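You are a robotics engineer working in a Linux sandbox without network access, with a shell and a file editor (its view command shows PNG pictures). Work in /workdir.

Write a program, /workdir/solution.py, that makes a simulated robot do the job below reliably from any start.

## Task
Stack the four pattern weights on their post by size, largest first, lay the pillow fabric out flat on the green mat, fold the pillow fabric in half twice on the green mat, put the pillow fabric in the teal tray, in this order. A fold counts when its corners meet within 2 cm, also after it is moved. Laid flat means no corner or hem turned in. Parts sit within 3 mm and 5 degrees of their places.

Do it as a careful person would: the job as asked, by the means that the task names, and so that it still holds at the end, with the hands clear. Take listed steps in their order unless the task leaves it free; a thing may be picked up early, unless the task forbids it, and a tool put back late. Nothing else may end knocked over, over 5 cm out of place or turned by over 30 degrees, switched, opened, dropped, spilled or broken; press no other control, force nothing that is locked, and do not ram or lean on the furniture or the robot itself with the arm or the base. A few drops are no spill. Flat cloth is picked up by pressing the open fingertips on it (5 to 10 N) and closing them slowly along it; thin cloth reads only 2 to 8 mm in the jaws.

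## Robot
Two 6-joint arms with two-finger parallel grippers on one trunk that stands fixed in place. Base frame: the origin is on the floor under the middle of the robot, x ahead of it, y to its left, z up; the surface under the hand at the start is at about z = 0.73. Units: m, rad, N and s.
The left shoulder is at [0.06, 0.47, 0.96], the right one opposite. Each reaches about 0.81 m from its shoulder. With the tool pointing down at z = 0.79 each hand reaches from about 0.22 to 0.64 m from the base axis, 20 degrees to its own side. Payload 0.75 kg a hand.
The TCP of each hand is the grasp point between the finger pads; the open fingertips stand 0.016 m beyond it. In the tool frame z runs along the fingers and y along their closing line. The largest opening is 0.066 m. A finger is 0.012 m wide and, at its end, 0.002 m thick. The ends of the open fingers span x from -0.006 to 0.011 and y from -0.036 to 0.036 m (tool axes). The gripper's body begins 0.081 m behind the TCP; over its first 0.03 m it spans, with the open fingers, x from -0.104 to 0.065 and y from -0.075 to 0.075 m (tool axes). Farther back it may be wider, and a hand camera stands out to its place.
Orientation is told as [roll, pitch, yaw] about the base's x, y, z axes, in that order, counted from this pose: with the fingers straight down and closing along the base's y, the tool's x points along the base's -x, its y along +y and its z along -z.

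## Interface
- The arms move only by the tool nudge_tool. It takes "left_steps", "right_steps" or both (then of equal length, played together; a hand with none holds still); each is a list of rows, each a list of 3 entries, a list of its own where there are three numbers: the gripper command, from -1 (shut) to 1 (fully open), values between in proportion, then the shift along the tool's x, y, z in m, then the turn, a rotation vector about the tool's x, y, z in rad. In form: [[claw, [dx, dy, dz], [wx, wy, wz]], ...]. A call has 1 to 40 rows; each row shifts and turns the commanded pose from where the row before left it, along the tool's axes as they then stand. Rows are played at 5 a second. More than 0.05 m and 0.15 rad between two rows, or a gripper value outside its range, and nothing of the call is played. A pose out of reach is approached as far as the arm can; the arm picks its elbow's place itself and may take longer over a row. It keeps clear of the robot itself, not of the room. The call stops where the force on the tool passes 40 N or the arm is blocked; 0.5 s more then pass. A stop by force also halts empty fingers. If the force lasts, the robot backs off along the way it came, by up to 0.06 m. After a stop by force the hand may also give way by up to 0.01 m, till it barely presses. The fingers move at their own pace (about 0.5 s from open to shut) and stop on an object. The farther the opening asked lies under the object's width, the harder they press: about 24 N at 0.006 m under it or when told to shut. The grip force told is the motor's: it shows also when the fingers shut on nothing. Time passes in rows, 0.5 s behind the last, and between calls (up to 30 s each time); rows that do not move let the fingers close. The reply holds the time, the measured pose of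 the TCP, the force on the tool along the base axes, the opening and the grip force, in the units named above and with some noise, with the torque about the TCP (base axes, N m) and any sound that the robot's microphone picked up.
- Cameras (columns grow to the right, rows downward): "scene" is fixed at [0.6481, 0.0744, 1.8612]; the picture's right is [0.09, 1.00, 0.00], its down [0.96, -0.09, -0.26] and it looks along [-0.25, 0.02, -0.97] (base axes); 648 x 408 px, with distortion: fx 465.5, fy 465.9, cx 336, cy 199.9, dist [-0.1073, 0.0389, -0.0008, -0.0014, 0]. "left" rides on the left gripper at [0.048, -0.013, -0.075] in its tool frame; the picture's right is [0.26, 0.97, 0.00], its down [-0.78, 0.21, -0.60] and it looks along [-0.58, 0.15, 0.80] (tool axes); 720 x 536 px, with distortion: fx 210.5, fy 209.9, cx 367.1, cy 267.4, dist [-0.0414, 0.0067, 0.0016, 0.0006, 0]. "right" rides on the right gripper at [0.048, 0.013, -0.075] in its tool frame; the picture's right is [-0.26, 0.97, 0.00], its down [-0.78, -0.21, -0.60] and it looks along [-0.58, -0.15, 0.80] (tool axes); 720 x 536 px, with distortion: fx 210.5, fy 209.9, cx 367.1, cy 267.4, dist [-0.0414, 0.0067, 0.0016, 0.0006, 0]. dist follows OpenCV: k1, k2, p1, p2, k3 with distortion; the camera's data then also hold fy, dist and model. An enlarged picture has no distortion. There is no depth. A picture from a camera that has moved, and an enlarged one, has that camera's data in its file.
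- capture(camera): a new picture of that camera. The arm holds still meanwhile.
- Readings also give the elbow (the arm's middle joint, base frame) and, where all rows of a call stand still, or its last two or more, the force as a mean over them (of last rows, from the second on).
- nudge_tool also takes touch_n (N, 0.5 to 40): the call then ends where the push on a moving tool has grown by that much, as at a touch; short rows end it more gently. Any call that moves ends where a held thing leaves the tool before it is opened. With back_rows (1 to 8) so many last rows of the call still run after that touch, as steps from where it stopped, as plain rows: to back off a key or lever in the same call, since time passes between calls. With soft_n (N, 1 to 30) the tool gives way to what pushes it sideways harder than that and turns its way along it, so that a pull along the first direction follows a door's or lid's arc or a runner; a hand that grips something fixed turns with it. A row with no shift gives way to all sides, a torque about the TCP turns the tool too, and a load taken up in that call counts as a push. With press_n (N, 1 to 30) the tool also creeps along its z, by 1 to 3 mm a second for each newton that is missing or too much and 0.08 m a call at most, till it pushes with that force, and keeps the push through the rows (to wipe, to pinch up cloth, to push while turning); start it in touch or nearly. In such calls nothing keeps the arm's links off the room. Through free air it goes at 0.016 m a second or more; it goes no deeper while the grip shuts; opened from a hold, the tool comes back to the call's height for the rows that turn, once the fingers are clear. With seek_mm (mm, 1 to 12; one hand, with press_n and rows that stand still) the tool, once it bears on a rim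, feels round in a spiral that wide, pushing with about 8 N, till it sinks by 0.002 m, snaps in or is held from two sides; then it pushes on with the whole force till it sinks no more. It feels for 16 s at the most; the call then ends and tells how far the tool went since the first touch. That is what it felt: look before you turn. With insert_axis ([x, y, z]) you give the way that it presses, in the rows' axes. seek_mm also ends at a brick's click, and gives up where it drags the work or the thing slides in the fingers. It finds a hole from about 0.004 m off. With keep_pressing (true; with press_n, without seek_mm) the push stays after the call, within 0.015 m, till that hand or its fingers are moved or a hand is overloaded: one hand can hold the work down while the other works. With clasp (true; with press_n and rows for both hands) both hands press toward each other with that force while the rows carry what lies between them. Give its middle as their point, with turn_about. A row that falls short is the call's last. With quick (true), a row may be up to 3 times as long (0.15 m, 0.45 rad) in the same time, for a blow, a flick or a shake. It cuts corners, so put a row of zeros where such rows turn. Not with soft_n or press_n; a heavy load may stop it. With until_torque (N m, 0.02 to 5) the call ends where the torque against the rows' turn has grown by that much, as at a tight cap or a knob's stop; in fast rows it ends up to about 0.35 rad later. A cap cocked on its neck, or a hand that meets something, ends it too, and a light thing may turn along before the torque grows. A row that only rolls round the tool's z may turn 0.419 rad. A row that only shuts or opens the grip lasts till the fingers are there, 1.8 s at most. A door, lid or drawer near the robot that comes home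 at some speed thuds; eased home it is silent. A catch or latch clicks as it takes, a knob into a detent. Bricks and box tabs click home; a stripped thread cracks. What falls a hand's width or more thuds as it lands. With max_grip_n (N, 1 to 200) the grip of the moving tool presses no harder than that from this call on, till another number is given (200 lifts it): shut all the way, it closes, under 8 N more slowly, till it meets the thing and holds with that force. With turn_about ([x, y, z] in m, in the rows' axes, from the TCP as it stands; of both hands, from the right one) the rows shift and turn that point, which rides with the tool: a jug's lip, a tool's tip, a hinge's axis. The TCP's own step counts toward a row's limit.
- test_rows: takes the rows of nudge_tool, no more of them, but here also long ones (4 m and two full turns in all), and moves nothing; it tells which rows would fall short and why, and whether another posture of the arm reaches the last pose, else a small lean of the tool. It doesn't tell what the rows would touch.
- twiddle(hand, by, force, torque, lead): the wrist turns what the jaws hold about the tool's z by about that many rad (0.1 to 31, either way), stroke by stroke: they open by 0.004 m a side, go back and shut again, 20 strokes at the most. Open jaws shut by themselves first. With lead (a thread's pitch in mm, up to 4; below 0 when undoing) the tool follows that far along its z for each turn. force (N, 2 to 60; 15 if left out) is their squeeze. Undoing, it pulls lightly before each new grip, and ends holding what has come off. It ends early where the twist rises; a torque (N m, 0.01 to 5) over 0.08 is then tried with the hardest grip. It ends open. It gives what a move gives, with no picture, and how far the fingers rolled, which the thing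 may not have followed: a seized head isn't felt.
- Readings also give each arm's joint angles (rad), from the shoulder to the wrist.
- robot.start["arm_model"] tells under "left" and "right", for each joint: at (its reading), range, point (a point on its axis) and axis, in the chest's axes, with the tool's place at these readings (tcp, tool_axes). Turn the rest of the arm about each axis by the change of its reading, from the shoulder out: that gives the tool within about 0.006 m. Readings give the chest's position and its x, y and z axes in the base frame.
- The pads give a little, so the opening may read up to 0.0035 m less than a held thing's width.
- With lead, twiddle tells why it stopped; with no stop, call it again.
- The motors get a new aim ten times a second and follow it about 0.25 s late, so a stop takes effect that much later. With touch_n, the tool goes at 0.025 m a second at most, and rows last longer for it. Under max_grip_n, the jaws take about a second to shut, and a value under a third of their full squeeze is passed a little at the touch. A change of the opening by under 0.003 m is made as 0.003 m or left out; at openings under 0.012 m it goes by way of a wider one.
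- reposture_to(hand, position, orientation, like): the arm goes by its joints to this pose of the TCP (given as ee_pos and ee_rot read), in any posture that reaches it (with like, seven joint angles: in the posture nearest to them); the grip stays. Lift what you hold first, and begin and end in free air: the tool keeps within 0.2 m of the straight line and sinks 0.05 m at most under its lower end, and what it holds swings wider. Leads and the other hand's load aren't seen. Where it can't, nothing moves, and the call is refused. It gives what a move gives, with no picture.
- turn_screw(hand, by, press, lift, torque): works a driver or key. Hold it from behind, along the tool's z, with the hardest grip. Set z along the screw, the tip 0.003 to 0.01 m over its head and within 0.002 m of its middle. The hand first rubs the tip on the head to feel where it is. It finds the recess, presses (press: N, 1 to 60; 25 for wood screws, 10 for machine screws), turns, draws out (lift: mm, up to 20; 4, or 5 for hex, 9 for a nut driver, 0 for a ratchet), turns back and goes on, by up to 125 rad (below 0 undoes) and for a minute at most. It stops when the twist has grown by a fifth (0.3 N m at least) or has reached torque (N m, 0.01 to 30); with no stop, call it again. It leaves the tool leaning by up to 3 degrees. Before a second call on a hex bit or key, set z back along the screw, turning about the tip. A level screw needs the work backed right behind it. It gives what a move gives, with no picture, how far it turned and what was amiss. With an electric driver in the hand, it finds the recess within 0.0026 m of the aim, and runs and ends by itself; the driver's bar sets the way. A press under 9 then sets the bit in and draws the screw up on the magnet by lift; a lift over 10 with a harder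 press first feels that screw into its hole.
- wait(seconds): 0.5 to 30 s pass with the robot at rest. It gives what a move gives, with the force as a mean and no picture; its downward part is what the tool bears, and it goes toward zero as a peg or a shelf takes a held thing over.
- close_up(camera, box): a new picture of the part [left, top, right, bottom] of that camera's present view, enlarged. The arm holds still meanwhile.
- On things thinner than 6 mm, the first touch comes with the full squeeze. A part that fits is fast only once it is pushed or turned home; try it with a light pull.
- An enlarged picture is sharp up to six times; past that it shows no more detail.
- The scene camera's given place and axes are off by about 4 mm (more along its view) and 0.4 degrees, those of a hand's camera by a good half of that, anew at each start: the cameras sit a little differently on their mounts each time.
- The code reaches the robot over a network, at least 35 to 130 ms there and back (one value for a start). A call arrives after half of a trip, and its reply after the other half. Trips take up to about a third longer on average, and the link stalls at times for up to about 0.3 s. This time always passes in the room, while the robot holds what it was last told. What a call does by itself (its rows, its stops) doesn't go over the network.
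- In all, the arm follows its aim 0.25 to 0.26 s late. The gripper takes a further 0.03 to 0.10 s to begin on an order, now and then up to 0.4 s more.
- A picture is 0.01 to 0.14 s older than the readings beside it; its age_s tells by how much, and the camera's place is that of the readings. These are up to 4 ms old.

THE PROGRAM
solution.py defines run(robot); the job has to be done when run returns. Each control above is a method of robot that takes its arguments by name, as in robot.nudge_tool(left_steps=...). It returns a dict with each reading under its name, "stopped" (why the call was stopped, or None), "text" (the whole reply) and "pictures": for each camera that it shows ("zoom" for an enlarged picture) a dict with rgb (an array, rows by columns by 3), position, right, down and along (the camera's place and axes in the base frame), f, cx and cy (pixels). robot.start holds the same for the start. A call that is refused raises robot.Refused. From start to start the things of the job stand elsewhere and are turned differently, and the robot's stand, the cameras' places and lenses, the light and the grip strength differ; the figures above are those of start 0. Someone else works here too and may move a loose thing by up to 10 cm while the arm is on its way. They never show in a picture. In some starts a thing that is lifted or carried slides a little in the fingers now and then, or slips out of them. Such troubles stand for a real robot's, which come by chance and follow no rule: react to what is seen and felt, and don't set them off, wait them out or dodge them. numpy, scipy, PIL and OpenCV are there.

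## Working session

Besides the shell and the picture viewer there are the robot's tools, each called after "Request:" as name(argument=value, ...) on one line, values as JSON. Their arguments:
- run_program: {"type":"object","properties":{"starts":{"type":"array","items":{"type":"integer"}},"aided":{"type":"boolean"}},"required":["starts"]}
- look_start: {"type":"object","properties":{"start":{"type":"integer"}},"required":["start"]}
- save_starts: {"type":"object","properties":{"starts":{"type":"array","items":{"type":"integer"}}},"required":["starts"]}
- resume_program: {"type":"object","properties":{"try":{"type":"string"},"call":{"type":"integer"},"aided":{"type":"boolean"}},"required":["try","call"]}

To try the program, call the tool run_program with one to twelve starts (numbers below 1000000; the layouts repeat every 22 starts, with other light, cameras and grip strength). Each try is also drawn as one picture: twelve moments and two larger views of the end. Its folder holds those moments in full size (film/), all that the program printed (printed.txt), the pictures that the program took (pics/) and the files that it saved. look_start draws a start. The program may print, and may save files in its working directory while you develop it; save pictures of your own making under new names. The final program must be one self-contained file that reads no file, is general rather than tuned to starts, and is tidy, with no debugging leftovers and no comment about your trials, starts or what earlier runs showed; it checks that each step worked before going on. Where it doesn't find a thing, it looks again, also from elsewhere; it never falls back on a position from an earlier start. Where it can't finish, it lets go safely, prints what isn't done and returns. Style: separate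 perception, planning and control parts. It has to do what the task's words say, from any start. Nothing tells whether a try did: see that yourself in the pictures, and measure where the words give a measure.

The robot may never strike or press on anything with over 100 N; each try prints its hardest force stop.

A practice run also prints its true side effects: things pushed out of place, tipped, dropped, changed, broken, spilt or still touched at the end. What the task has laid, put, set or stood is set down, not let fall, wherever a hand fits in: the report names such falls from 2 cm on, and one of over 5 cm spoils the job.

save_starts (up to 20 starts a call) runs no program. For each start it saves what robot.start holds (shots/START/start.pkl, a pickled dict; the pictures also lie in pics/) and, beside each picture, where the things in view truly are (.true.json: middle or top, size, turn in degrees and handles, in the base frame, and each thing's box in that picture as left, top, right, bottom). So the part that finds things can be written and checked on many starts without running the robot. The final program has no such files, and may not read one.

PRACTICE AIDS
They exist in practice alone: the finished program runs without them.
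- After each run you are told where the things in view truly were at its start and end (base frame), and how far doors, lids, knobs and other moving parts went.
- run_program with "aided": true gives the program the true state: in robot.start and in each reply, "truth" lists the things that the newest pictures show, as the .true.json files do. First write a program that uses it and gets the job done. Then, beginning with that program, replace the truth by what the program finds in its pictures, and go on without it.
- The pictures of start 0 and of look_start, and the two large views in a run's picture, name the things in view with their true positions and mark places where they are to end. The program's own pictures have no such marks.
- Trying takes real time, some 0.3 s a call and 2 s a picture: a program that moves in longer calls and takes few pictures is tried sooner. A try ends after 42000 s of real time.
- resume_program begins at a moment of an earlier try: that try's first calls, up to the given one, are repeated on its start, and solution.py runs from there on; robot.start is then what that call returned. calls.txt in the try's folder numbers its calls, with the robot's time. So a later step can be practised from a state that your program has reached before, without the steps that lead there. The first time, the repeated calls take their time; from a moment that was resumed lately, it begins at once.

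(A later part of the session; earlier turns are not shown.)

```bash
cd /workdir; grep -vE "teal tray|basket|weight tray" runs/170_start254/log.txt | cut -c1-200 | awk '{t=$2; sub("s","",t); if (t+0>88 && t+0<150) print}' | head -90
```

```text
[87 90s 119r] weight 0.042 [ 0.3904 -0.3838] 0.0 0.81 ('off', [-1.6, 0.2], 0.744)
[88 91s 120r]    right [ 0.3887 -0.3819  0.7574] err [-2.8 -0.3 -0.7] [-0.3  0.3 -0. ] F [-0.9, 0.0, 1.5] o 0.056 q [ 0.35  0.28  2.39 -0.53  0.24  0.88]
[89 92s 121r]    right [ 0.3931 -0.383   0.7399] err [-0.1  0.6 -0.5] [0.  0.4 0.1] F [-3.2, -0.4, 2.3] o 0.056 q [ 0.33  0.34  2.37 -0.62  0.19  0.96]
[89 92s 121r] grasp [ 0.3904 -0.3838  0.7395]
[90 94s 122r]    right [ 0.3953 -0.3825  0.7398] err [ 2.1  1.1 -0.6] [0.4 0.  0.1] F [-2.8, -1.6, 0.6] o 0.0406 q [ 0.33  0.35  2.37 -0.62  0.18  0.96]
[93 98s 127r] hole [ 0.0023 -0.0001] 0.6774332523345947 ('off', [4.0, 0.6], 0.851) [0.46, 0.5, 0.56, 0.63, 0.66, 0.63, 0.63, 0.68] 0.8476945645980459
[93 98s 127r] post [ 0.6655 -0.272 ] 0.58 ('off', [-0.5, -0.0], 0.772)
[94 100s 129r] lower [ -3.8   2.9 -10.4] [9.3, 3.2, -2.1]
[95 101s 129r] lower [ 1.7 -1.6 -0.8] [-10.3, -2.5, -1.8]
[96 102s 130r] lower [-0.3 -0.4 -2.3] [4.0, 0.9, 0.5]
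[97 102s 131r] lower [-0.3  0.6 -0.8] [0.6, 1.4, 1.1]
[98 103s 132r] lower [2.9 0.4 4.4] [3.2, 1.4, 3.7]
[98 103s 132r] NOTE peck
[99 104s 133r] lower [ -3.3   0.1 -10.1] [-0.5, 0.7, -3.9]
[100 105s 134r] lower [-0.2  0.4 -2. ] [-9.1, -3.7, -1.2]
[101 106s 135r] lower [-0.4 -0.5 -1.3] [-2.3, -1.7, -0.3]
[102 107s 136r] lower [ 0.9 -0.2  0.7] [2.1, 2.0, 0.9]
[103 108s 137r] lower [1.2 0.3 1.1] [2.7, 1.5, 0.8]
[104 109s 140r] lower [ 0.7 -0.1  1.3] [3.0, 1.5, 1.7]
[105 110s 142r] lower [ 0.2 -0.3  2.7] [-0.1, -0.4, 5.8]
[106 110s 142r] post [ 0.6629 -0.2727] 0.43 ('off', [-1.1, 0.3], 0.772)
[110 113s 146r] post [ 0.6635 -0.2728] 0.67 ('off', [-0.5, 0.2], 0.772)
[110 113s 146r] NOTE stack 0.6 0.71
[113 117s 149r] weight 0.034 [ 0.4606 -0.3081] 0.0 0.88 ('off', [-1.4, -0.1], 0.744)
[114 118s 150r]    right [ 0.4617 -0.3085  0.7583] err [ 0.  -2.9  0. ] [-0.3 -0.  -0.1] F [1.5, 1.2, 1.6] o 0.0474 q [ 0.41  0.44  2.05 -0.11  0.34  0.14]
[115 119s 150r]    right [ 0.4601 -0.3062  0.7383] err [-0.5 -1.  -1.2] [-0.1  0.3  0.3] F [-0.2, 0.0, 2.6] o 0.0474 q [ 0.41  0.5   2.05 -0.11  0.29  0.14]
[115 119s 150r] grasp [ 0.4606 -0.3081  0.7395]
[116 120s 152r]    right [ 0.4601 -0.3059  0.7382] err [-0.5 -0.7 -1.3] [-0.1  0.1  0.3] F [0.0, 0.2, 5.9] o 0.0322 q [ 0.41  0.5   2.05 -0.11  0.29  0.14]
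[119 125s 156r] hole [0.0016 0.0007] 0.6252303123474121 ('off', [0.6, 0.0], 0.853) [0.52, 0.58, 0.62, 0.62, 0.58, 0.54, 0.55, 0.54] 0.8485568587305304
[119 125s 157r] post [ 0.664  -0.2729] 0.57 ('off', [0.0, 0.1], 0.772)
[120 126s 158r] lower [ 0.7 -5.2 -9.2] [7.0, 1.4, -2.5]
[121 127s 159r] lower [ 0.1  2.3 -2.7] [-0.4, -0.2, 1.0]
[122 128s 160r] lower [-0.8  1.2 -4. ] [2.5, 0.9, 0.8]
[123 129s 160r] lower [ 0.2  0.9 -1.3] [0.7, 0.2, 1.7]
[124 129s 161r] lower [-0.7  0.6 -1.7] [1.8, 1.2, 2.2]
[125 130s 162r] lower [-0.  -0.5 -1.5] [2.6, 0.8, 1.1]
[126 131s 163r] lower [-0.  -0.4 -0.7] [1.7, -0.7, 1.8]
[127 132s 164r] lower [ 0.7 -0.2  0.5] [-0.5, 0.3, 2.8]
[128 132s 165r] post [ 0.6629 -0.2728] 0.5 ('off', [-1.1, 0.2], 0.772)
[132 135s 170r] post [ 0.6632 -0.2727] 0.54 ('off', [-0.8, 0.3], 0.772)
[132 135s 170r] NOTE stack 3.5 0.61
[134 138s 173r] post [ 0.6634 -0.2717] 0.75 ('off', [-0.6, 1.3], 0.772)
[135 138s 175r] weight 0.034 [ 0.3726 -0.2494] 0.0 0.22 ('off', [-291.4, 23.6], 0.793)
[135 138s 175r] weight 0.034 [ 0.3717 -0.2473] 0.014 0.22 ('off', [-292.3, 25.7], 0.793)
[136 138s 176r] weight 0.034 [ 0.3701 -0.4031] 0.0 0.18 ('off', [-293.9, -130.1], 0.793)
[136 138s 176r] weight 0.034 [ 0.4221 -0.4285] 0.014 0.11 ('off', [-241.9, -155.5], 0.793)
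[137 138s 176r] weight 0.034 [ 0.5066 -0.3891] 0.0 0.19 ('off', [-157.4, -116.1], 0.793)
[137 138s 176r] weight 0.034 [ 0.5042 -0.3855] 0.014 0.19 ('off', [-159.8, -112.5], 0.793)
[138 138s 177r] weight 0.034 [ 0.6789 -0.2818] 0.0 0.69 ('off', [14.9, -8.8], 0.793)
[141 145s 181r] weight 0.034 [ 0.7124 -0.2572] 0.0 0.34 ('off', [48.4, 15.8], 0.793)
[141 145s 181r] weight 0.034 [ 0.6987 -0.2613] 0.014 0.34 ('off', [34.7, 11.7], 0.793)
[143 149s 184r] post [ 0.6633 -0.272 ] 0.76 ('off', [-0.7, 1.0], 0.772)
[144 149s 187r] weight 0.034 [ 0.36   -0.2866] 0.0 0.22 ('off', [-303.0, -13.6], 0.793)
[144 149s 187r] weight 0.034 [ 0.3593 -0.2843] 0.014 0.22 ('off', [-303.7, -11.3], 0.793)
[145 149s 187r] weight 0.034 [ 0.3702 -0.4021] 0.0 0.19 ('off', [-292.8, -129.1], 0.793)
[145 149s 187r] weight 0.034 [ 0.4462 -0.4311] 0.014 0.1 ('off', [-216.8, -158.1], 0.793)
[146 149s 188r] weight 0.034 [ 0.5064 -0.3898] 0.0 0.18 ('off', [-156.6, -116.8], 0.793)
[146 149s 188r] weight 0.034 [ 0.5041 -0.3862] 0.014 0.18 ('off', [-158.9, -113.2], 0.793)
[147 149s 188r] weight 0.034 [ 0.6776 -0.282 ] 0.0 0.66 ('off', [14.6, -9.0], 0.793)
```

```bash
cd /workdir; grep -vE "teal tray|basket|weight tray|post " runs/170_start258/log.txt | cut -c1-260 | awk '{t=$2; sub("s","",t); if (t+0>1385 && t+0<1461) print}' | tail -50
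```

```text
[951 1386s 4302r]    right [ 0.3229 -0.2069  0.7319] err [3.8 1.5 2.8] [ 0.5 -0.7 -0. ] F [-1.1, -3.5, 14.5] o 0.0481 q [ 0.78  0.51  2.01 -0.02  0.57  0.74]
[953 1388s 4311r] PINCHED right 0.0079
[957 1392s 4326r] closer [-12. -15.   0.] 0.0
[959 1395s 4336r]    left [0.2892 0.1236 0.7305] err [ 1.7 -0.8  1.9] [-0.2 -0.2  0. ] F [-2.9, 5.3, 11.6] o 0.0473 q [0.91 0.62 1.78 0.07 0.81 1.14]
[961 1402s 4365r]    >> nudge_tool ['stopped in row 2 (left hand): the held thing left the tool; the commanded pose is now the measured one']
[961 1402s 4365r] STOP stopped in row 2 (left hand): the held thing left the tool; the commanded pose is now the measured one
[962 1404s 4369r] PINCHED left 0.0023
[963 1404s 4371r] grips {'right': Grip(offset=array([0.0335, 0.0171]), skew=-0.7855587964798294), 'left': Grip(offset=array([ 0.0333, -0.0173]), skew=0.7853733224938428)}
[967 1412s 4403r]    fabric [[0.712, -0.263, 0.897], [0.726, 0.113, 0.814], [0.685, 0.139, 1.04], [0.728, -0.193, 1.046]] open 0.16 top 1.082 {}
[968 1418s 4426r]    >> nudge_tool ['stopped in row 20 (left hand): the held thing left the tool; the commanded pose is now the measured one']
[968 1418s 4426r] STOP stopped in row 20 (left hand): the held thing left the tool; the commanded pose is now the measured one
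[969 1419s 4432r]    fabric [[0.543, -0.273, 0.782], [0.606, 0.112, 0.74], [0.317, 0.152, 0.747], [0.36, -0.208, 0.731]] open 0.82 top 0.782 {}
[971 1419s 4435r]    fabric [[0.543, -0.273, 0.782], [0.606, 0.112, 0.74], [0.317, 0.151, 0.746], [0.36, -0.208, 0.731]] open 0.81 top 0.782 {}
[971 1419s 4435r]    seen 0.1058 Rectangle(middle=array([ 0.4371, -0.0896]), size=array([0.3064, 0.4904]), yaw=np.float64(-0.10309988738661907))
[971 1419s 4435r] NOTE dis 60 c0:73 c1:2
[973 1422s 4448r]    left [0.3323 0.1186 0.7306] err [1.1 1.8 2.4] [ 0.1 -0.2  0.3] F [-4.0, 5.1, 7.5] o 0.0025 q [0.85 0.69 1.62 0.07 0.9  1.06]
[973 1422s 4448r]    right [ 0.3455 -0.1872  0.7328] err [ 3.7 -1.3  4. ] [ 0.1 -0.5 -0.1] F [-2.2, -3.7, 11.8] o 0.0077 q [ 0.78  0.57  1.88 -0.02  0.65  0.76]
[974 1423s 4453r]    right [ 0.3452 -0.1875  0.733 ] err [ 3.3 -1.6  2.4] [ 0.1 -0.3 -0.2] F [0.4, -1.7, 6.0] o 0.0077 q [ 0.78  0.57  1.88 -0.02  0.66  0.76]
[975 1425s 4461r]    left [0.3273 0.1451 0.7303] err [ 1.4 -3.2  2.2] [-0.3 -0.2 -0.3] F [3.5, -5.4, 2.1] o 0.0479 q [0.81 0.64 1.74 0.07 0.83 1.01]
[975 1425s 4461r]    right [ 0.3451 -0.1873  0.7333] err [ 3.2 -1.4  2.7] [ 0.1 -0.2 -0.2] F [-0.1, -1.2, 3.5] o 0.0076 q [ 0.78  0.57  1.88 -0.01  0.66  0.76]
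[976 1426s 4465r]    left [0.3264 0.1499 0.7305] err [ 0.7 -3.1  2.4] [-0.3 -0.2 -0.3] F [4.3, -4.9, 2.5] o 0.0479 q [0.81 0.63 1.76 0.07 0.82 1.  ]
[976 1426s 4465r]    right [ 0.3451 -0.1873  0.7334] err [ 3.2 -1.4  2.8] [ 0.1 -0.2 -0.2] F [1.1, -1.7, 3.8] o 0.0076 q [ 0.78  0.57  1.88 -0.01  0.66  0.76]
[977 1427s 4473r]    left [0.3264 0.1501 0.7306] err [ 0.7 -2.9  2.5] [-0.3 -0.2 -0.3] F [2.7, -3.6, 1.7] o 0.0479 q [0.81 0.63 1.76 0.07 0.82 1.  ]
[977 1427s 4473r]    right [ 0.3407 -0.2161  0.7322] err [1.7 1.9 1.6] [ 0.3 -0.5  0.1] F [3.0, 2.9, 1.6] o 0.0486 q [ 0.73  0.53  1.98 -0.02  0.6   0.71]
[978 1428s 4476r]    left [0.3264 0.1502 0.7306] err [ 0.7 -2.8  2.5] [-0.3 -0.2 -0.3] F [3.5, -3.4, 0.4] o 0.0479 q [0.81 0.63 1.76 0.07 0.82 1.  ]
[978 1428s 4476r]    right [ 0.342  -0.2181  0.7324] err [1.6 3.1 1.8] [ 0.3 -0.5  0.2] F [3.0, 4.2, 1.2] o 0.0486 q [ 0.73  0.52  1.98 -0.02  0.59  0.7 ]
[985 1433s 4501r]    fabric [[0.177, -0.203, 0.823], [0.351, -0.092, 0.758], [0.139, -0.093, 0.66], [0.162, -0.249, 0.99]] open 0.25 top 1.014 {}
[985 1433s 4501r]    seen 0.0374 Rectangle(middle=array([ 0.2317, -0.1793]), size=array([0.2957, 0.1854]), yaw=np.float64(0.4893722953217913))
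[985 1433s 4501r] NOTE relay None
[987 1440s 4516r] closer [0. 0. 0.] 0.0
[988 1441s 4518r]    >> nudge_tool ["right hand out of reach, approached as far as the arm can: row 1 (row 1: the arm would meet the robot's body; short by 0.004 m and 0.0 rad)"]
[988 1441s 4518r] STOP None
[991 1448s 4534r]    >> nudge_tool ["right hand out of reach, approached as far as the arm can: row 1 (row 1: the arm would meet the robot's body; short by 0.017 m and 0.017 rad)"]
[991 1448s 4534r] STOP None
[991 1448s 4534r] PINCHED right 0.0076
[992 1448s 4535r] NOTE layers
[994 1450s 4539r]    >> nudge_tool ["right hand out of reach, approached as far as the arm can: row 1 (row 1: the arm would meet the robot's body; short by 0.014 m and 0.017 rad)"]
[994 1450s 4539r] STOP None
[1003 1457s 4561r] NOTE MISHAP the fabric is not to be seen
[1008 1460s 4571r] NOTE MISHAP the fabric is not to be seen
```

```bash
cd /workdir; cat src/55_hands.py; cat src/80_fold.py
```

```text
def travel(rig, poses, opening=None, rest=0):
    """Go over everything on the table to above the given poses."""
    paths = {}
    for hand, pose in poses.items():
        paths[hand] = [end if end.point[2] > TABLE_Z + TRAVEL_HEIGHT else Pose(above(end.point, TRAVEL_HEIGHT), end.axes)
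                       for end in (rig.goal(hand), pose)]
    return rig.move(paths, speed=0.23, jaws=None if opening is None else dict.fromkeys(poses, opening), rest=rest)


def lead(rig, paths, **options):
    """Move hands that have the fabric; a stop on the way is a mishap."""
    if not rig.move(paths, **options):
        raise Mishap("a hand was stopped on its way")


def carry(rig, table, facings, stations, speed=0.2, rest=0):
    """Lead the hands that hold the fabric through stations."""
    lead(rig, plan_carry(rig.arms, table, facings, stations), speed=speed, rest=rest)


def press_down(rig, poses, push=PINCH_PUSH):
    """Set the fingertips of one or both hands down with a push; False if they are stopped on the way."""
    if max(rig.goal(hand).point[2] - pose.point[2] for hand, pose in poses.items()) > 0.025:
        if not rig.move({hand: raised(pose, 0.012) for hand, pose in poses.items()}, speed=0.11):
            return False
    touches = {hand: shifted(pose, rig.miss(hand)[:2]) for hand, pose in poses.items()}
    for again in range(4):
        aims = {hand: [touch, rig.arms[hand].pressing(touch, rig.aim[hand], push)][bool(again):] for hand, touch in touches.items()}
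        if not rig.move(aims, speed=0.06):
            return False
        where(rig, *aims)  #dev
        errors = {hand: rig.tip(hand).point[2] - touch.point[2] for hand, touch in touches.items()}
        touches = {hand: raised(touches[hand], error) for hand, error in errors.items() if abs(error) > 0.0015}
        if not touches:
            break
    return True


def sweep(rig, ends, opening):
    """Draw fingertips that bear on the fabric along the table to their ends."""
    for _ in range(2):
        rig.move({hand: shifted(rig.goal(hand), end - rig.tip(hand).point[:2]) for hand, end in ends.items()},
                 speed=0.04, jaws=dict.fromkeys(ends, opening))
        where(rig)  #dev
    [rig.hand_view(h) for h in ends if KEEP.get('peek')]  #dev


def close_along(rig, hands, shift, opening):
    """Open or shut the jaws slowly, while the hands go along the table by some shift; False if they are stopped."""
    return rig.move({hand: [shifted(rig.goal(hand), share * shift) for share in np.linspace(0, 1, 9)[1:]] for hand in hands},
                    jaws=dict.fromkeys(hands, opening))


def lift_off(rig, hands):
    rig.move({hand: Pose(rig.tip(hand).point + 0.07 * UP, rig.goal(hand).axes) for hand in hands}, speed=0.15)


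def gather(rig, hand, pose):
    """Take hold of the uppermost fold of a heap: a bunch of folds would tangle in the jaws."""
    for height in np.arange(0.031, 0.0, -0.008):
        rig.set_jaws({hand: HEAP_BITE.opening})
        rig.move({hand: raised(pose, height)}, speed=0.12)
        where(rig, hand); rig.hand_view(hand)  #dev
        rig.set_jaws({hand: AIR_GRIP}, rows=4)
        log('PINCHED', hand, rig.opening(hand))  #dev
        if rig.opening(hand) > 0.005:
            let_go(rig, [hand], 0.02)
            raise Mishap("the jaws have caught more than a fold")
        if rig.opening(hand) > 0.0015:
            break
    rig.move({hand: raised(pose, height + 0.03)}, speed=0.1)
    rig.hand_view(hand)  #dev


def pinch(rig, hand, pose):
    """Gather a pleat of the uppermost layer between the fingertips; tells where they were set down."""
    press_down(rig, {hand: pose})
    grip = rig.tip(hand)
    rig.set_jaws({hand: FABRIC_GRIP})
    rig.move({hand: raised(pose, 0.035)}, speed=0.1)
    log('PINCHED', hand, rig.opening(hand)); rig.hand_view(hand)  #dev
    return grip


def let_go(rig, hands, opening):
    """Open the jaws and draw the fingers straight up."""
    rig.set_jaws(dict.fromkeys(hands, opening))
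    lift_off(rig, hands)


def unpinch(rig, table, grips, corners):
    """Set the held corners of a hem down in their places.

    The hands come down toward each other, so that the loose ends trail out behind them and are not
    turned under. The opening fingers then draw the pleats out flat."""
    across = unit(corners["left"].place - corners["right"].place)
    ends = {hand: plan_release(rig.arms[hand], table, grips[hand], corners[hand]) for hand in HANDS}
    rig.move({hand: raised(shifted(end, -0.008 * SIDE[hand] * across), 0.02) for hand, end in ends.items()}, speed=0.12)
    pleats = {hand: end for hand, end in ends.items() if grips[hand] is not HANGING_GRIP}
    press_down(rig, {hand: shifted(end, -0.034 * SIDE[hand] * across) for hand, end in pleats.items()})
    for hand, end in pleats.items():
        sweep(rig, {hand: end.point[:2] + 0.003 * SIDE[hand] * across}, PLEAT_WIDTH)
    lift_off(rig, pleats)
    for hand in set(ends) - set(pleats):
        rig.move({hand: raised(ends[hand], 0.004)}, speed=0.1)
        let_go(rig, [hand], FULL_OPENING)


def unscoop(rig, hands, outward, opening):
    """Let go of a crease by drawing the outer fingers away, so that it falls outward."""
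    poses = {hand: rig.goal(hand) for hand in hands}
    rig.move({hand: Pose(point + np.copysign(opening / 2, axes[:2, 1] @ outward) * axes[:, 1], axes)
              for hand, (point, axes) in poses.items()}, 0.04, dict.fromkeys(hands, opening))
    lift_off(rig, hands)


def swivel(rig, paths, opening):
    """Turn folded fabric on the mat under the fingertips."""
    starts = {hand: path[0] for hand, path in paths.items()}
    if not (travel(rig, starts, opening) and press_down(rig, starts, 7.5)):
        raise Mishap("a hand was stopped on its way")
    rig.move({hand: [Pose(pose.point + rig.goal(hand).point - path[0].point, pose.axes) for pose in path[1:]]
              for hand, path in paths.items()}, speed=0.06)
    where(rig)  #dev
    lift_off(rig, paths)
    rig.move({hand: shifted(rig.goal(hand), -0.08 * rig.arms[hand].outward(path[-1].point)) for hand, path in paths.items()})


def rub(rig, hand, shift, starts, push=1.5):
    """Hold the fabric down with one hand, and let the other one's fingertips slide lightly over it."""
    if travel(rig, starts, STROKING_JAWS):
        press_down(rig, {OTHER[hand]: starts[OTHER[hand]]}, 11.0)
        press_down(rig, {hand: starts[hand]}, push)
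        rig.move({hand: shifted(rig.goal(hand), shift)}, speed=0.04)
        lift_off(rig, HANDS)


def stroke(rig, table, strokes, push=PINCH_PUSH):
    """Shift the fabric under the fingertips of one or both hands; a stroke tells a place and a shift."""
    plans = {hand: plan_stroke(rig.arms[hand], table, *path) for hand, path in strokes.items()}
    poses = {hand: pose for hand, (pose, _) in plans.items()}
    if max(cost for _, cost in plans.values()) < 10 and travel(rig, poses, STROKING_JAWS):
        press_down(rig, poses, push)
        sweep(rig, {hand: rig.tip(hand).point[:2] + shift for hand, (_, shift) in strokes.items()}, STROKING_JAWS)
        lift_off(rig, strokes)


def centre_on_crease(rig, grips):
    """Look from just above the grips, and tell them as shifted onto the fabric's middle line."""
    rig.move({hand: raised(grip, 0.02) for hand, grip in grips.items()}, rest=1)
    centred = {}
    for hand, grip in grips.items():
        across = unit(grip.axes[:2, 1])
        centred[hand] = shifted(grip, across * (mirror_line(rig.hand_view(hand), grip.point, across) or 0.0))
    return centred


def try_pleats(rig, grips, pleat, follow, lenient=()):
    """Gather pleats, while the hands follow the closing fingers by some shift.

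    Jaws that have not got all layers cleanly let them out again; tells these hands. The lenient ones keep a bunched pleat."""
    if not press_down(rig, grips, pleat.push):
        raise Mishap("a hand was stopped on its way")
    for hand in grips:
        if rig.push(hand) > 20:
            log('NOTE ease', hand, rig.push(hand))  #dev
            rig.move({hand: raised(rig.goal(hand), 0.0012)})
    closed = close_along(rig, grips, follow, pleat.grip)
    rig.move({hand: raised(shifted(grip, follow), 0.012) for hand, grip in grips.items()}, speed=0.05, rest=2)
    for h in grips: log('PINCHED', h, rig.opening(h)); rig.hand_view(h)  #dev
    thinnest, thickest = pleat.thickness
    failed = [hand for hand in grips if not (closed and thinnest < rig.opening(hand) < (np.inf if hand in lenient else thickest))]
    if failed:
        press_down(rig, {hand: shifted(grips[hand], follow) for hand in failed})
        close_along(rig, failed, -follow, pleat.width)
        rig.move({hand: raised(grips[hand], 0.03) for hand in failed}, speed=0.1)
    return failed


def take_pleats(rig, grips, pleat, steps, follow=np.zeros(2), lenient=()):
    """Get a clean pleat in both hands, going aside by some steps if need be; tells the grips."""
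    grips, failed = dict(grips), HANDS
    for count, step in enumerate((np.zeros(2), *steps)):
        grips.update({hand: shifted(grips[hand], step) for hand in failed})
        failed = try_pleats(rig, {hand: grips[hand] for hand in failed}, pleat, follow, lenient if count < len(steps) else HANDS)
        if not failed:
            return {hand: shifted(grip, follow) for hand, grip in grips.items()}
    raise Mishap("the jaws get no clean hold of all layers")


def check_fold(seen, size):
    cg('FOLD'); log('NOTE size', ss(1000 * (np.sort(seen.box.size) - size)), round(seen.area / size.prod(), 3))  #dev
    if np.abs(np.sort(seen.box.size) - size).max() > 0.04:
        raise Mishap("the fabric's corners do not meet")
    return seen


def fold_lengthwise(rig, table, seen):
    """Lift the flat fabric by its middle line, so that its halves hang together, and trail it down as a strip."""
    grips, ahead = plan_crease_grips(rig.arms, table, seen), seen.box.axes[:, 0]
    if not travel(rig, grips, CREASE_PLEAT.width):
        raise Mishap("a hand was stopped on its way")
    grips = take_pleats(rig, centre_on_crease(rig, grips), CREASE_PLEAT, np.outer((0.004, -0.008, 0.006, -0.004), leftward(ahead)))
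    for paths in plan_trail(grips, ahead):
        lead(rig, paths, speed=0.12, rest=2)
        if rig.goal("left").point[2] > 0.85: [rig.hand_view(h) for h in HANDS]; log('HANG'); fab()  #dev
    unscoop(rig, HANDS, -ahead, 0.03)
    return check_fold(look_afresh(rig, table), STRIP_SIZE)


def turn_strip(rig, table, seen, figure):
    """Turn the strip so that the end at which its lower layer stands out is the near one: that layer will go round
    the outside of the next fold. Tells on which side the strip then is open, and how far the layer stands out."""
    end = lower_layers_end(seen, figure)
    if end is None:
        raise Mishap("the fabric's corners do not meet")
    swivel(rig, plan_strip_turn(rig.arms, table, seen.box, end[0]), STROKING_JAWS)
    two(end[0])  #dev
    return end


def press_end(rig, hand, corner):
    """Tip the packet's uppermost end forward: the grip has left a kink in it."""
    *approach, end = plan_end_press(rig.arms[hand], corner)
    travel(rig, {hand: approach[0]}, STROKING_JAWS)
    rig.move({hand: approach}, speed=0.08)
    press_down(rig, {hand: end}, 10.0)
    lift_off(rig, [hand])


def push_onto_mat(rig, table):
    """See that the strip's near end lies on the mat, at whose edge a fingertip would catch; tells its silhouette."""
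    seen = check_fold(look_afresh(rig, table), STRIP_SIZE)
    depth = min(table.mat.depth(corner.place) for corner in seen.hem(-1).values())
    log('NOTE depth', round(1000 * depth))  #dev
    if depth > 0.007:
        return seen
    ahead = seen.box.axes[:, 0]
    stroke(rig, table, {HANDS[int(seen.middle[1] < 0)]: (seen.middle + 0.02 * ahead, (0.016 - depth) * ahead)}, 7.5)
    return check_fold(look_afresh(rig, table), STRIP_SIZE)


def fold_crosswise(rig, table, side, overhang):
    """Take the strip's near end, draw the strip within reach by it, and lay it on the far end."""
    grips, ahead = plan_end_grips(push_onto_mat(rig, table), side)
    if not travel(rig, grips, END_PLEAT.width):
        raise Mishap("a hand was stopped on its way")
    relate()  #dev
    # The loose corners would not be caught so well a second time.
    grips = take_pleats(rig, grips, END_PLEAT, np.outer((-0.005, -0.004, 0.006), ahead), END_PLEAT.width / 2 * ahead, [side])
    middle = (grips["left"].point + grips["right"].point)[:2] / 2
    back = max(0.225, table.mat.corners[:, 0].min() - 0.075) - middle[0]
    lead(rig, plan_end_carry(rig.arms, table, grips, middle, ahead, [(0.0, 0.03, 0.3), (back, 0.19, 0.3)]), speed=0.1, rest=2)
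    corner, middle = plan_end_place(look_at_fabric(rig, table), {hand: rig.goal(hand).point for hand in HANDS}, side,
                                    overhang, rig.opening(OTHER[side]))

    def lay(stations, **options):
        lead(rig, plan_end_carry(rig.arms, table, grips, middle, -corner.axes[0], stations), **options)
        shot(rig, side)  #dev

    log('NOTE end', ss(1000 * middle))  #dev
    lay([(-0.215, 0.17, 0.3), (-0.13, 0.14, 0.3), (-0.062, 0.06, 0.3), (-0.049, 0.024, 0.3)], speed=0.08, rest=1)
    # The rear fingers draw back to let the end spring open; it falls forward as the front ones leave.
    lay([(-0.072, 0.028, 0.0)], speed=0.014, jaws=dict.fromkeys(HANDS, 0.05), rest=1)
    lay([(-0.045, 0.03, 0.0), (-0.02, 0.07, 0.0)], speed=0.05)
    park(rig, [OTHER[side]])
    press_end(rig, side, corner)
    seen = check_fold(look_afresh(rig, table), PACKET_SIZE)
    insets = (outermost_corners(seen.rim, corner) - corner.place) @ corner.axes.T
    log('NOTE beyond', ss(1000 * insets), ss(1000 * (TC() - corner.place) @ corner.axes.T) if Spy.truth else '')  #dev
    if length(np.minimum(insets - LOWEST_CORNER, 0)).max() > CORNERS_MEET + 0.001:
        raise Mishap("the strip's end has fallen beyond the other one")
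    return seen


def turn_packet(rig, table, seen):
    swivel(rig, {"left": plan_packet_turn(rig.arms["left"], table, seen.box)}, FULL_OPENING)


def corner_gap(rig, table, hand, corner, figure):
    """Measure a packet's loose corner. Tells the uppermost layer's, how far that lies behind the one that is farthest
    along and how high it is, and the widest gap between the corners."""
    views, floor = [], table.floor_at(corner.place + 0.05 * corner.axes.sum(0))
    for pose in plan_corner_looks(corner):
        travel(rig, {hand: pose}, FULL_OPENING, rest=1)
        views.append(rig.hand_view(hand, above(corner.place + list(product((-0.025, 0.15), (-0.025, 0.07))) @ corner.axes)))
    uppermost, outermost = uppermost_corner(views, corner, figure), corners_in(views[0], corner, floor)
    if uppermost is None or outermost is None:
        raise Mishap("the packet's corners do not lie open on each other")
    corners, (*behind, height) = np.vstack([uppermost, outermost]), uppermost - outermost[0]
    note_gap(corner, corners)  #dev
    return corner._replace(place=uppermost[:2]), behind @ corner.axes[0], height, length(corners[:, None] - corners).max()


def uncurl(rig, table, hand, corner):
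    """Bend the kink behind a corner the other way: raise a ridge there between the fingertips, and draw it flat again."""
    pose = over_corner(corner, (0.024, 0.008), table.floor_at(corner.place + 0.05 * corner.axes.sum(0)) + 0.004)
    if has_room(table, pose, 0.043) and travel(rig, {hand: pose}, 0.04):
        if press_down(rig, {hand: pose}, 6.0):
            for opening in (0.019, 0.043):
                rig.set_jaws({hand: opening}, rows=4)
        lift_off(rig, [hand])


def even_corners(rig, table, side, figure, kinked=False):
    """Draw the packet's uppermost corner forward and lay it down, till it meets the others; tells the silhouette."""
    tugs = uncurls = 0
    while True:
        seen = check_fold(look_afresh(rig, table), PACKET_SIZE)
        corner = loose_corner(seen, side)
        uppermost, behind, height, gap = corner_gap(rig, table, "right", corner, figure)
        if tugs < 3 and behind > 0.004 + 0.003 * tugs:
            tugs += 1
            rub(rig, "right", -(behind + 0.012) * corner.axes[0], plan_tug(seen, corner), 3.0)
        elif uncurls < kinked + (height > 0.009) * (3 if CORNERS_MEET < gap < 0.027 else 1):
            uncurls += 1
            uncurl(rig, table, "right", uppermost)
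        elif gap > CORNERS_MEET:
            raise Mishap("the fabric's corners do not meet")
        else:
            return seen


def take_packet(rig, table, seen, side, figure):
    """Scoop up the packet's closed end. Lest the upper layers be dragged along, the other hand pins them,
    and the finger that bears on them holds still."""
    for width in PACKET_PLEAT.width + np.array([0.0, 0.003, -0.003, 0.006, -0.006, 0.0]):
        grips = {"left": plan_scoop(rig.arms["left"], table, seen, side, width)}
        pins = {"right": plan_pin(loose_corner(seen, side))}
        if not (travel(rig, pins, STROKING_JAWS) and travel(rig, grips, width) and press_down(rig, pins, 9.0)):
            raise Mishap("a hand was stopped on its way")
        failed = try_pleats(rig, grips, PACKET_PLEAT._replace(width=width), -width / 2 * seen.box.axes[:, 1])
        lift_off(rig, pins)
        park(rig, pins)
        if not failed:
            return
        seen = even_corners(rig, table, side, figure)
    raise Mishap("the jaws get no clean hold of all layers")


def put_in_tray(rig, table, side):
    """Draw the held packet over the tray's wall, so that its layers stay lying on each other."""
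    survey(rig, table)
    tray = table.vessels["teal tray"].outline
    lead(rig, {"left": plan_tray_entry(tray, side)}, speed=0.08, rest=1)
    unscoop(rig, ["left"], tray.axes[:, 1], 0.036)


def settle_in_tray(rig, table, side, figure):
    """See that the packet lies within the tray with its corners together; a corner that stands up is laid down."""
    for spare in (2, 1, 0):
        seen = check_fold(look_afresh(rig, table), PACKET_SIZE)
        log('NOTE in', round(1000 * table.vessels["teal tray"].outline.depth(seen.rim).min()))  #dev
        if table.vessels["teal tray"].outline.depth(seen.rim).min() < -0.01:
            raise Mishap("the packet hangs over the tray's wall")
        uppermost, behind, _, gap = corner_gap(rig, table, "left", loose_corner(seen, side), figure)
        if gap < CORNERS_MEET - 0.002 * spare:
            return
        if not spare or max(behind, gap - 0.004) > 0.025:
            raise Mishap("the fabric's corners have parted in the tray")
        uncurl(rig, table, "left", uppermost)


def put_fabric_away(rig, table, to_do):
    """Spread the fabric, fold it and put it in the tray; after a mishap it is taken up afresh."""
    tried = []
    for spare in reversed(range(FABRIC_ROUNDS)):
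        try:
            to_do[:] = STEPS[1:]
            set_down(rig, table)
            flat = spread_out(rig, table, tried)
            log('NOTE FLAT', round(Spy.t), true_slant()); draw(rig); KEEP['figure'] = flat.corner_figure()  #dev
            to_do.pop(0)
            figure = flat.corner_figure()
            side, overhang = turn_strip(rig, table, fold_lengthwise(rig, table, flat), figure)
            turn_packet(rig, table, fold_crosswise(rig, table, side, overhang))
            packet = even_corners(rig, table, side, figure, kinked=True)
            to_do.pop(0)
            take_packet(rig, table, packet, side, figure)
            put_in_tray(rig, table, side)
            settle_in_tray(rig, table, side, figure)
            if Spy.t < KEEP.get('again', 0): continue  #dev
            to_do.pop(0)
            return
        except Mishap:
            log('NOTE MISHAP', traceback.format_exc().split('Mishap: ')[-1].strip())  #dev
            if not spare or rig.reading["t"] > PATIENCE:
                raise


def run(robot):
    rig, table, to_do = Rig(robot), None, list(STEPS)
    try:
        table = Table(calibrate(rig))
        stack_weights(rig, table)
        put_fabric_away(rig, table, to_do)
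    except (StepFailed, robot.Refused) as trouble:
        print(f"Stopped, as {trouble}. Not done: {'; '.join(to_do)}.")
    try:
        set_down(rig, table)
        park(rig)
    except (StepFailed, robot.Refused) as trouble:
        print(f"The hands are not clear, as {trouble}.")
```

```bash
cd /workdir; cat src/40_fabric_plan.py
```

```text
# How far inside the rim the fingertips are set down, how wide they open, and the angle from a tip's
# middle line to the pleat that they raise.
Bite = namedtuple("Bite", "margin opening slant")
HEAP_BITE = Bite(0.008, 0.05, 0.0)
# Where a hand has a corner, along and across the corner's middle line, and how it is turned from that line.
Grip = namedtuple("Grip", "offset skew")
HANGING_GRIP = Grip(np.array([0.022, 0.0]), 0.0)
# How much fabric the jaws gather, how hard they press on it, how far they shut, and between which openings
# they then hold a clean pleat: a thinner one lacks a layer, and a thicker one is bunched.
Pleat = namedtuple("Pleat", "width push grip thickness")
CREASE_PLEAT = Pleat(PLEAT_WIDTH, 7.0, 0.001, (0.0013, 0.004))
END_PLEAT = Pleat(0.054, 8.0, FABRIC_GRIP, (0.0015, 0.0052))
PACKET_PLEAT = Pleat(0.038, 10.0, FABRIC_GRIP, (0.0028, 0.0058))
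# At the strip's end: how far inside its open and its creased side the hands take it,
# and how far they lean away from each other.
END_INSET = {True: 0.014, False: 0.02}
END_LEAN = {"left": 0.3, "right": 0.45}
KINK_SPAN = 0.028  # how much of a corner the fingertips take between them to bend its kink back
# On the way into the tray a packet's upper half creeps back and outward; the second fold allows for this much of it.
CARRYING_CREEP = np.array([0.002, -0.002])


def hem_bite(hand, way):
    """The bite that gathers the end of a hem which both hands will hold, and will lay down going ahead (1) or back (-1)."""
    return Bite(0.01, PLEAT_WIDTH, -way * SIDE[hand] * np.pi / 4)


def plan_pinch(arm, table, place, facing, opening, twist, lean=(0, 0)):
    """The pose that sets both fingertips on the fabric about a place, and what it costs."""
    pose, cost = hand_pose(arm, above(place, table.floor_at(place)), facing, table.obstacles, opening, twist,
                           level=True, inside=table.vessels.get(table.vessel_at(place)), lean=lean)
    return raised(pose, 0.001 + 0.004 * abs(pose.axes[2, 0])), cost


def plan_bite(arm, table, tip, bite, swing=0.0):
    """The pose in which to pinch a tip that will then be turned by some angle, and what it costs."""
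    edges = heading(bearing(tip.inward) + np.array([-np.pi / 4, np.pi / 4]))
    outward = bearing(arm.outward(tip.place))
    facing = heading(outward + min((wrapped(bearing(tip.inward) + bite.slant + half - outward) for half in (0, np.pi)),
                                   key=lambda twist: max(1.3 * abs(twist), abs(twist + swing))))
    for freedom in (1.5, 0.2):
        place = tip.place + (bite.margin + bite.opening / 2 * np.abs(edges @ leftward(facing))) @ edges
        pose, cost = plan_pinch(arm, table, place, facing, bite.opening, freedom)
        facing = facing_of(pose)
    return pose, cost


def grip_on(corner, pose):
    return Grip(np.array([corner.inward, leftward(corner.inward)]) @ (pose.point[:2] - corner.place),
                bearing(facing_of(pose)) - bearing(corner.inward))


def plan_release(arm, table, grip, corner):
    """The pose in which a hand has a held corner in a given place."""
    place = corner.place + grip.offset @ [corner.inward, leftward(corner.inward)]
    return plan_pinch(arm, table, place, heading(bearing(corner.inward) + grip.skew), PLEAT_WIDTH, 0.8)[0]


def plan_scoop(arm, table, seen, side, width):
    """The pose with one fingertip on the mat before the packet's closed end, and the other on its four layers.
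    These hold together best away from its open side, which is given."""
    ahead, way = seen.box.axes.T
    end = seen.nearest(seen.rim_toward(way) - 0.02 * SIDE[side] * ahead)
    point, axes = plan_pinch(arm, table, end + (0.005 - width / 2) * way, ahead, width, 0.0)[0]
    return Pose(point, turn(-0.06 * np.r_[ahead, 0]) @ axes)


def plan_tray_entry(tray, side):
    """The poses through which the hand draws the packet over the tray's nearer end wall and onto its floor.

    Its open side, which is given, keeps away from the side wall. The fingers end up leaning, so that they clear
    the far wall and the held end falls outward."""
    ahead = tray.axes[:, 0]
    return [Pose(above(tray.place((-0.02 * SIDE[side], past - tray.size[1] / 2)), height), turn(lean * np.r_[ahead, 0]) @ hand_axes(ahead))
            for past, height, lean in ((-0.05, 0.09, 0.0), (0.04, 0.1, 0.0), (0.15, 0.09, 0.2), (0.205, 0.03, 0.35), (0.207, 0.013, 0.35))]


def plan_heap_grip(arms, table, seen, tried):
    """The hand and the place on its rim by which to lift a heap of fabric, away from places tried in vain.

    In the basket the fingers have most room at the middle of a side. Fabric that lies folded is pinched aslant
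    and well inside its rim, so that the fingertips gather the uppermost layer alone."""
    tips = seen.corners() + seen.tips()
    if table.vessel_at(seen.middle) == "basket":
        floor = table.vessels["basket"].outline.grown(-0.012)
        tips = [Tip(floor.place(side * floor.size / 2 + aside * leftward(side)), -floor.axes @ side, np.pi + 3 * abs(aside))
                for side, aside in product(heading(np.arange(4) * np.pi / 2), (-0.035, -0.012, 0.012, 0.035))]
    elif seen.is_folded():
        along = seen.box.axes[:, np.argmax(seen.box.size)]
        tips = [Tip(seen.middle + way * along - 0.036 * inward, inward, np.pi / 2)
                for way, inward in product((-0.02, 0.02), seen.box.diagonals)]

    def cost(option):
        hand, tip = option
        return (0.03 * plan_bite(arms[hand], table, tip, HEAP_BITE)[1] + 0.5 * abs(tip.angle - np.pi / 2)
                + 2 * abs(table.mat.local(tip.place)[1]) + 0.8 * tip.place[0]
                + 0.2 * sum(length(tip.place - place) < 0.015 for place in tried))

    return min(product(HANDS, tips), key=cost)


def crowding(table, spot):
    """By how much the flat fabric on a spot would come too near to what stands around."""
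    rim = np.linspace(spot.corners, np.roll(spot.corners, 1, axis=0), 16)
    return max(0.015 - clearance(table.obstacles, above(rim)).min(), 0)


def plan_spot(table):
    """Where the flat fabric is to lie: on the mat, near the robot, and clear of what stands around."""
    mat, tall = table.mat, [thing for thing in table.obstacles if thing.height > 0.02]

    def cost(spot):
        elbow_room = clearance(tall, above(spot.corners))
        return (30 * crowding(table, spot) + 30 * max(0.015 - mat.depth(spot.corners).min(), 0)
                + 30 * np.sum(np.maximum(0.09 - elbow_room, 0) ** 2) + abs(spot.middle[0] - 0.46) + 3 * spot.yaw ** 2
                + 0.5 * abs(mat.local(spot.middle)[1]))

    return min((Rectangle(mat.place((x, y)), FABRIC_SIZE, mat.yaw + yaw) for x, y, yaw in product(
        np.arange(-0.04, 0.041, 0.01), np.arange(-0.05, 0.051, 0.005), np.arange(-0.2, 0.21, 0.04))), key=cost)


def next_corner(arms, table, seen, points, keepers):
    """Once the fabric has been trailed away from the robot by two points, of which the keepers' are corners: the hand
    that is to keep its corner, at best the last one, and the corner that shares a long hem with that, or None if it is hidden."""
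    def chord(keeper, tip):
        return length(above(tip.place) - points[keeper])

    options = [(keeper, tip) for keeper, tip in product(keepers, seen.tips())
               if tip.angle < 2.1 and tip.place[0] < seen.rim[:, 0].min() + 0.08
               and max(0.29, chord(OTHER[keeper], tip) - 0.02) < chord(keeper, tip) < 0.45
               and plan_bite(arms[OTHER[keeper]], table, tip, hem_bite(OTHER[keeper], -1))[1] < 10]
    return min(options, key=lambda option: abs(chord(*option) - HEM_SPAN - 0.03) + 0.05 * (option[0] != keepers[-1]),
               default=(keepers[0], None))


def plan_relay(arms, table, seen, ways):
    """By which hem to lay spread fabric down again, far (1) or near (-1), after some ways have been tried in vain:
    the better one, unless that does not help. A corner that stays turned in lies underneath, so the fabric is then
    turned over (0). None if it had better be unfurled afresh."""
    options = [way for way in (-1, 1) if seen.is_spread() and len(ways) < 7 and all(
        plan_bite(arms[hand], table, corner, hem_bite(hand, way))[1] < 10 for hand, corner in seen.hem(way).items())]
    if 1 in options and 0 < len(ways) < 6 and all(ways[-2:]) and seen.is_roughly_flat() and not seen.open_corners().all():
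        return 0
    return min(options, key=lambda way: seen.disorder(way) + 0.02 * ways.count(way), default=None)


def plan_stretch(seen, line):
    """The strokes, by hand, that draw the fabric taut between a right and a left corner."""
    right, left = (seen.corners()[index] for index in line)
    pull = unit(left.place - right.place) * np.clip(seen.shortfall(line) / 2 + 0.004, 0.005, 0.04)
    return {hand: (corner.place + 0.035 * corner.inward, SIDE[hand] * pull) for hand, corner in zip(HANDS, (left, right))}


def plan_stroke(arm, table, place, shift):
    """The pose in which shut fingertips begin a stroke, and what it costs."""
    floor, inside = table.floor_at(place), table.vessels.get(table.vessel_at(place))
    pose, cost = max((hand_pose(arm, above(end, floor), None, table.obstacles, STROKING_JAWS, 1.5, inside=inside)
                      for end in (place, place + shift)), key=lambda option: option[1])
    return Pose(above(place, floor + 0.002), pose.axes), cost


def plan_rub(arms, table, seen, index):
    """How to roll a turned-in corner open: the hand that rubs outward over it, its shift, and where both hands
    begin, as the other one holds the fabric down; None if they cannot get there."""
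    hand, corner, outward = HANDS[index < 2], seen.corners()[index].place, seen.box.diagonals[index]
    plans = {OTHER[hand]: plan_stroke(arms[OTHER[hand]], table, corner - 0.28 * outward, np.zeros(2)),
             hand: plan_stroke(arms[hand], table, corner - 0.035 * outward, 0.065 * outward)}
    if max(cost for _, cost in plans.values()) < 10:
        return hand, 0.065 * outward, {side: pose for side, (pose, _) in plans.items()}
    return None


def plan_end_look(arm, seen, hand):
    """The pose from which a hand's camera looks aslant at the corners on the other hand's side."""
    facing = -SIDE[hand] * seen.box.axes[:, 1]
    return hand_pose(arm, above(seen.middle + 0.03 * facing - [0.03, 0], 0.14), facing, lean=0.7 * facing)[0]


def plan_flattening(arm, table, seen, index):
    """The poses through which fingertips stroke a standing corner down, till they lie on either side of its kink;
    None if they cannot get there."""
    meeting, axes = seen.hems_meeting(index)
    inward = unit(axes.sum(0))
    facing = leftward(inward) * np.sign(leftward(inward) @ arm.outward(meeting))
    pose, cost = plan_pinch(arm, table, meeting + (0.007 + KINK_SPAN / 2) * inward, facing, KINK_SPAN, 0.3)
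    return [raised(shifted(pose, way * inward), height) for way, height in ((0.016, 0.02), (0.014, 0.004), (0.0, 0.0))] if cost < 10 else None


def plan_crease_grips(arms, table, seen):
    """The poses that pinch the flat fabric near the middles of its short hems; None if they are out of reach."""
    middles = np.array([corner.place for corner in seen.corners()])[np.array([(2, 3), (0, 1)])].mean(1)
    grips = {}
    for hand, middle in zip(HANDS, middles):
        inward = SIDE[hand] * unit(middles[1] - middles[0])
        end = next(place for place in middle + np.arange(-0.03, 0.2, 0.001)[:, None] * inward if seen.depth(place) > 0)
        grips[hand], cost = plan_pinch(arms[hand], table, end + 0.03 * inward, inward, CREASE_PLEAT.width, 0.0)
        log('cost', cost, grips[hand].point, grips[hand].axes[:, 2])  #dev
        if cost > 10:
            return None
    return grips


def plan_trail(grips, ahead):
    """The poses through which two hands lift the fabric by its crease, and trail it down toward the robot:
    so far that both halves are drawn straight."""
    middle = (grips["left"].point + grips["right"].point) / 2
    stations = [(0.0, 0.17), (0.135, 0.165), (0.125, 0.154), (0.035, 0.124), (-0.01, 0.08), (-0.06, 0.02), (-0.12, 0.008)]
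    paths = {hand: [] for hand in HANDS}
    for (way, height), (hand, grip) in product(stations, grips.items()):
        place = middle[:2] + way * ahead
        tilt = turn(-np.clip(3 * (place[0] - 0.47), 0, 0.7) * np.r_[leftward(ahead), 0])
        paths[hand].append(Pose(above(place, height) + grip.point - middle, tilt @ grip.axes))
    return {hand: path[:2] for hand, path in paths.items()}, {hand: path[2:] for hand, path in paths.items()}


def turning_stages(table, lying, goal):
    """The places through which folded fabric is slid and turned to a goal, giving way sideways to what stands around."""
    stages = []
    for share in np.linspace(0, 1, 12):
        stage = Rectangle((1 - share) * lying.middle + share * goal.middle, lying.size, (1 - share) * lying.yaw + share * goal.yaw)
        room = min(share, 1 - share) * 0.2
        stages.append(min((stage._replace(middle=stage.middle + [0, aside]) for aside in np.linspace(-room, room, 21)),
                          key=lambda option: 30 * crowding(table, option) + length(option.middle - stage.middle)))
    return stages


def plan_strip_turn(arms, table, lying, side):
    """The poses through which shut fingertips turn the strip, till the end that lay on one side points at the robot."""
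    goal = Rectangle(np.array([0.504, 0.005 + table.mat.middle[1] / 4]), None, SIDE[side] * 1.59)
    paths = {hand: [] for hand in HANDS}
    for stage, hand in product(turning_stages(table, lying, goal), HANDS):
        place = stage.place((0.0, SIDE[hand] * (0.135 if hand == side else 0.083)))
        facing = heading(stage.yaw - goal.yaw / 2 - 0.75 * SIDE[hand])
        pose, _ = hand_pose(arms[hand], above(place, 0.002), facing, table.obstacles, STROKING_JAWS, lean=0.3 * arms[hand].outward(place))
        paths[hand].append(raised(pose, 0.005 * length(pose.axes[2, :2])))
    return paths


def plan_end_grips(seen, side):
    """The poses with one fingertip on the mat before the strip's near end and the other on both its layers,
    and the way along the strip. Its open side is given."""
    corners = seen.hem(-1)
    across = unit(corners["left"].place - corners["right"].place)
    ahead, grips = -leftward(across), {}
    for hand, corner in corners.items():
        inward = -SIDE[hand] * across
        place = corner.place + END_INSET[hand == side] * inward
        edge = (seen.nearest(place + 0.004 * inward - 0.005 * ahead) - place) @ ahead
        grips[hand] = Pose(above(place + (edge + END_PLEAT.width / 2 - 0.006) * ahead, 0.0045),
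                           turn(-0.05 * np.r_[across, 0]) @ hand_axes(across, END_LEAN[hand], inward))
    return grips, ahead


def plan_end_carry(arms, table, grips, middle, ahead, stations):
    """The poses through which both hands carry the strip's end. A station tells how far the end goes ahead of
    a place, how high it is, and how far the fingers point back, so that the end will fall forward."""
    across, half = leftward(ahead), 0.505 * length(grips["left"].point - grips["right"].point)
    paths = {hand: [] for hand in HANDS}
    for (way, height, tilt), hand in product(stations, HANDS):
        point = above(middle + way * ahead + SIDE[hand] * half * across, height)
        options = [Pose(point, turn(back * np.r_[across, 0]) @ hand_axes(across, END_LEAN[hand] + more, -SIDE[hand] * across))
                   for back in np.arange(tilt, -0.31, -0.05) for more in (0.0, 0.07, 0.14)]
        paths[hand].append(next((pose for pose in options if arms[hand].overreach(*pose) < -0.004), options[-1]))
    return paths


def plan_end_place(lower, points, side, overhang, thickness):
    """From the strip's far half and the hands that hold its near end: its loose corner, and the middle of the place
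    where that end belongs. The less its lower layer stood out, and the thicker the pleat is at the creased side,
    the farther the end will spring."""
    corners = {hand: lower.tip_toward(np.array([1.0, SIDE[hand]])).place for hand in HANDS}
    ahead = unit(sum(corners[hand] - points[hand][:2] for hand in HANDS))
    corner = LooseCorner(corners[side], np.array([-ahead, -SIDE[side] * leftward(ahead)]))
    spring = 0.7 * np.clip(0.01 - overhang, -0.006, 0.004) + 2.5 * max(thickness - 0.003, 0.0)
    middle = np.array([spring, END_INSET[True] + 0.5 * length(points["left"] - points["right"])])
    return corner, corner.place + (middle - CARRYING_CREEP) @ corner.axes


def over_corner(corner, inward, height):
    """An upright hand at some way inside a packet's loose corner, with its jaws closing along the long hems."""
    return Pose(above(corner.place + inward @ corner.axes, height), hand_axes(-leftward(corner.axes[0])))


def plan_end_press(arm, corner):
    """The way by which shut fingertips come down from behind on the packet's open end, near its loose corner."""
    points = [above(corner.place + (back, 0.011) @ corner.axes, height)
              for back, height in ((0.05, 0.04), (0.045, 0.02), (0.016, 0.016), (0.016, 0.005))]
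    return [Pose(point, reaching(arm, points[-1], -leftward(corner.axes[0])).axes) for point in points]


def plan_tug(packet, corner):
    """The poses that pin the packet's inner layer, where it stands out at the closed end, and that bear on the uppermost one."""
    along, inward = corner.axes
    places = {"left": packet.tip_toward(0.6 * along - inward).place + [-0.014, 0.008] @ corner.axes,
              "right": corner.place + [0.07, 0.016] @ corner.axes}
    return {hand: Pose(above(place, 0.003), hand_axes(-leftward(along), 0.33, -SIDE[hand] * along)) for hand, place in places.items()}


def plan_pin(corner):
    """The pose in which shut fingertips hold all layers down behind a packet's loose corner, clear of the other hand."""
    along = corner.axes[0]
    return Pose(above(corner.place + (0.06, 0.03) @ corner.axes, 0.003), hand_axes(-leftward(along), 0.45, along))


def plan_corner_looks(corner):
    """Two poses from which a hand's camera looks down on a loose corner, past the walls of a tray."""
    return [shifted(over_corner(corner, (back, 0.025), 0.1), -0.05 * leftward(corner.axes[0])) for back in (0.02, 0.11)]


def plan_packet_turn(arm, table, lying):
    """The poses through which the left hand's open fingertips turn the packet, till it lies before the tray
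    with its closed end toward that."""
    tray, mat = table.vessels["teal tray"].outline, table.mat
    place = mat.place(np.clip(mat.local(tray.place((0.0, -0.34))), (-0.115, -0.13), (0.05, 0.13)))
    return [plan_pinch(arm, table, stage.middle, heading(stage.yaw - 0.2), FULL_OPENING, 0.0)[0]
            for stage in turning_stages(table, lying, Rectangle(place, None, tray.yaw - np.pi / 2))]


def held_across(spot, ahead, span, height):
    """Both hands' points when they hold an edge across a spot, some way ahead of its middle."""
    return {hand: above(spot.place((ahead, SIDE[hand] * span / 2)), height) for hand in HANDS}


def landing(drop, height):
    """For fabric that hangs down by a drop: how far short of its place and how high the held edge
    goes on the way down, so that the rest trails out behind it."""
    return [(drop + 0.05, drop + 0.04), (drop + 0.05, drop + 0.015), (0.78 * drop, 0.78 * drop),
            (0.03, 0.02 + height), (0.0, height)]


def plan_carry(arms, table, facings, stations):
    """Each holding hand's poses through stations, which tell the fingertips' points by hand.

    Two hands that hold the fabric up lean away from each other, so that they keep clear of it."""
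    paths = {hand: [] for hand in stations[0]}
    for station in stations:
        middle = np.mean(list(station.values()), axis=0)
        for hand, point in station.items():
            lean = unit((middle - point)[:2]) * max(point[2] - TABLE_Z, 1.2 - 7 * length((middle - point)[:2]))
            outward = bearing(arms[hand].outward(point))
            facing = heading(outward + np.clip(wrapped(bearing(facings[hand]) - outward), -2.4, 2.4))
            paths[hand].append(hand_pose(arms[hand], point, facing, table.obstacles, 0.03, 0.3, lean=lean,
                                         inside=table.vessels.get(table.vessel_at(point)))[0])
    return paths
```

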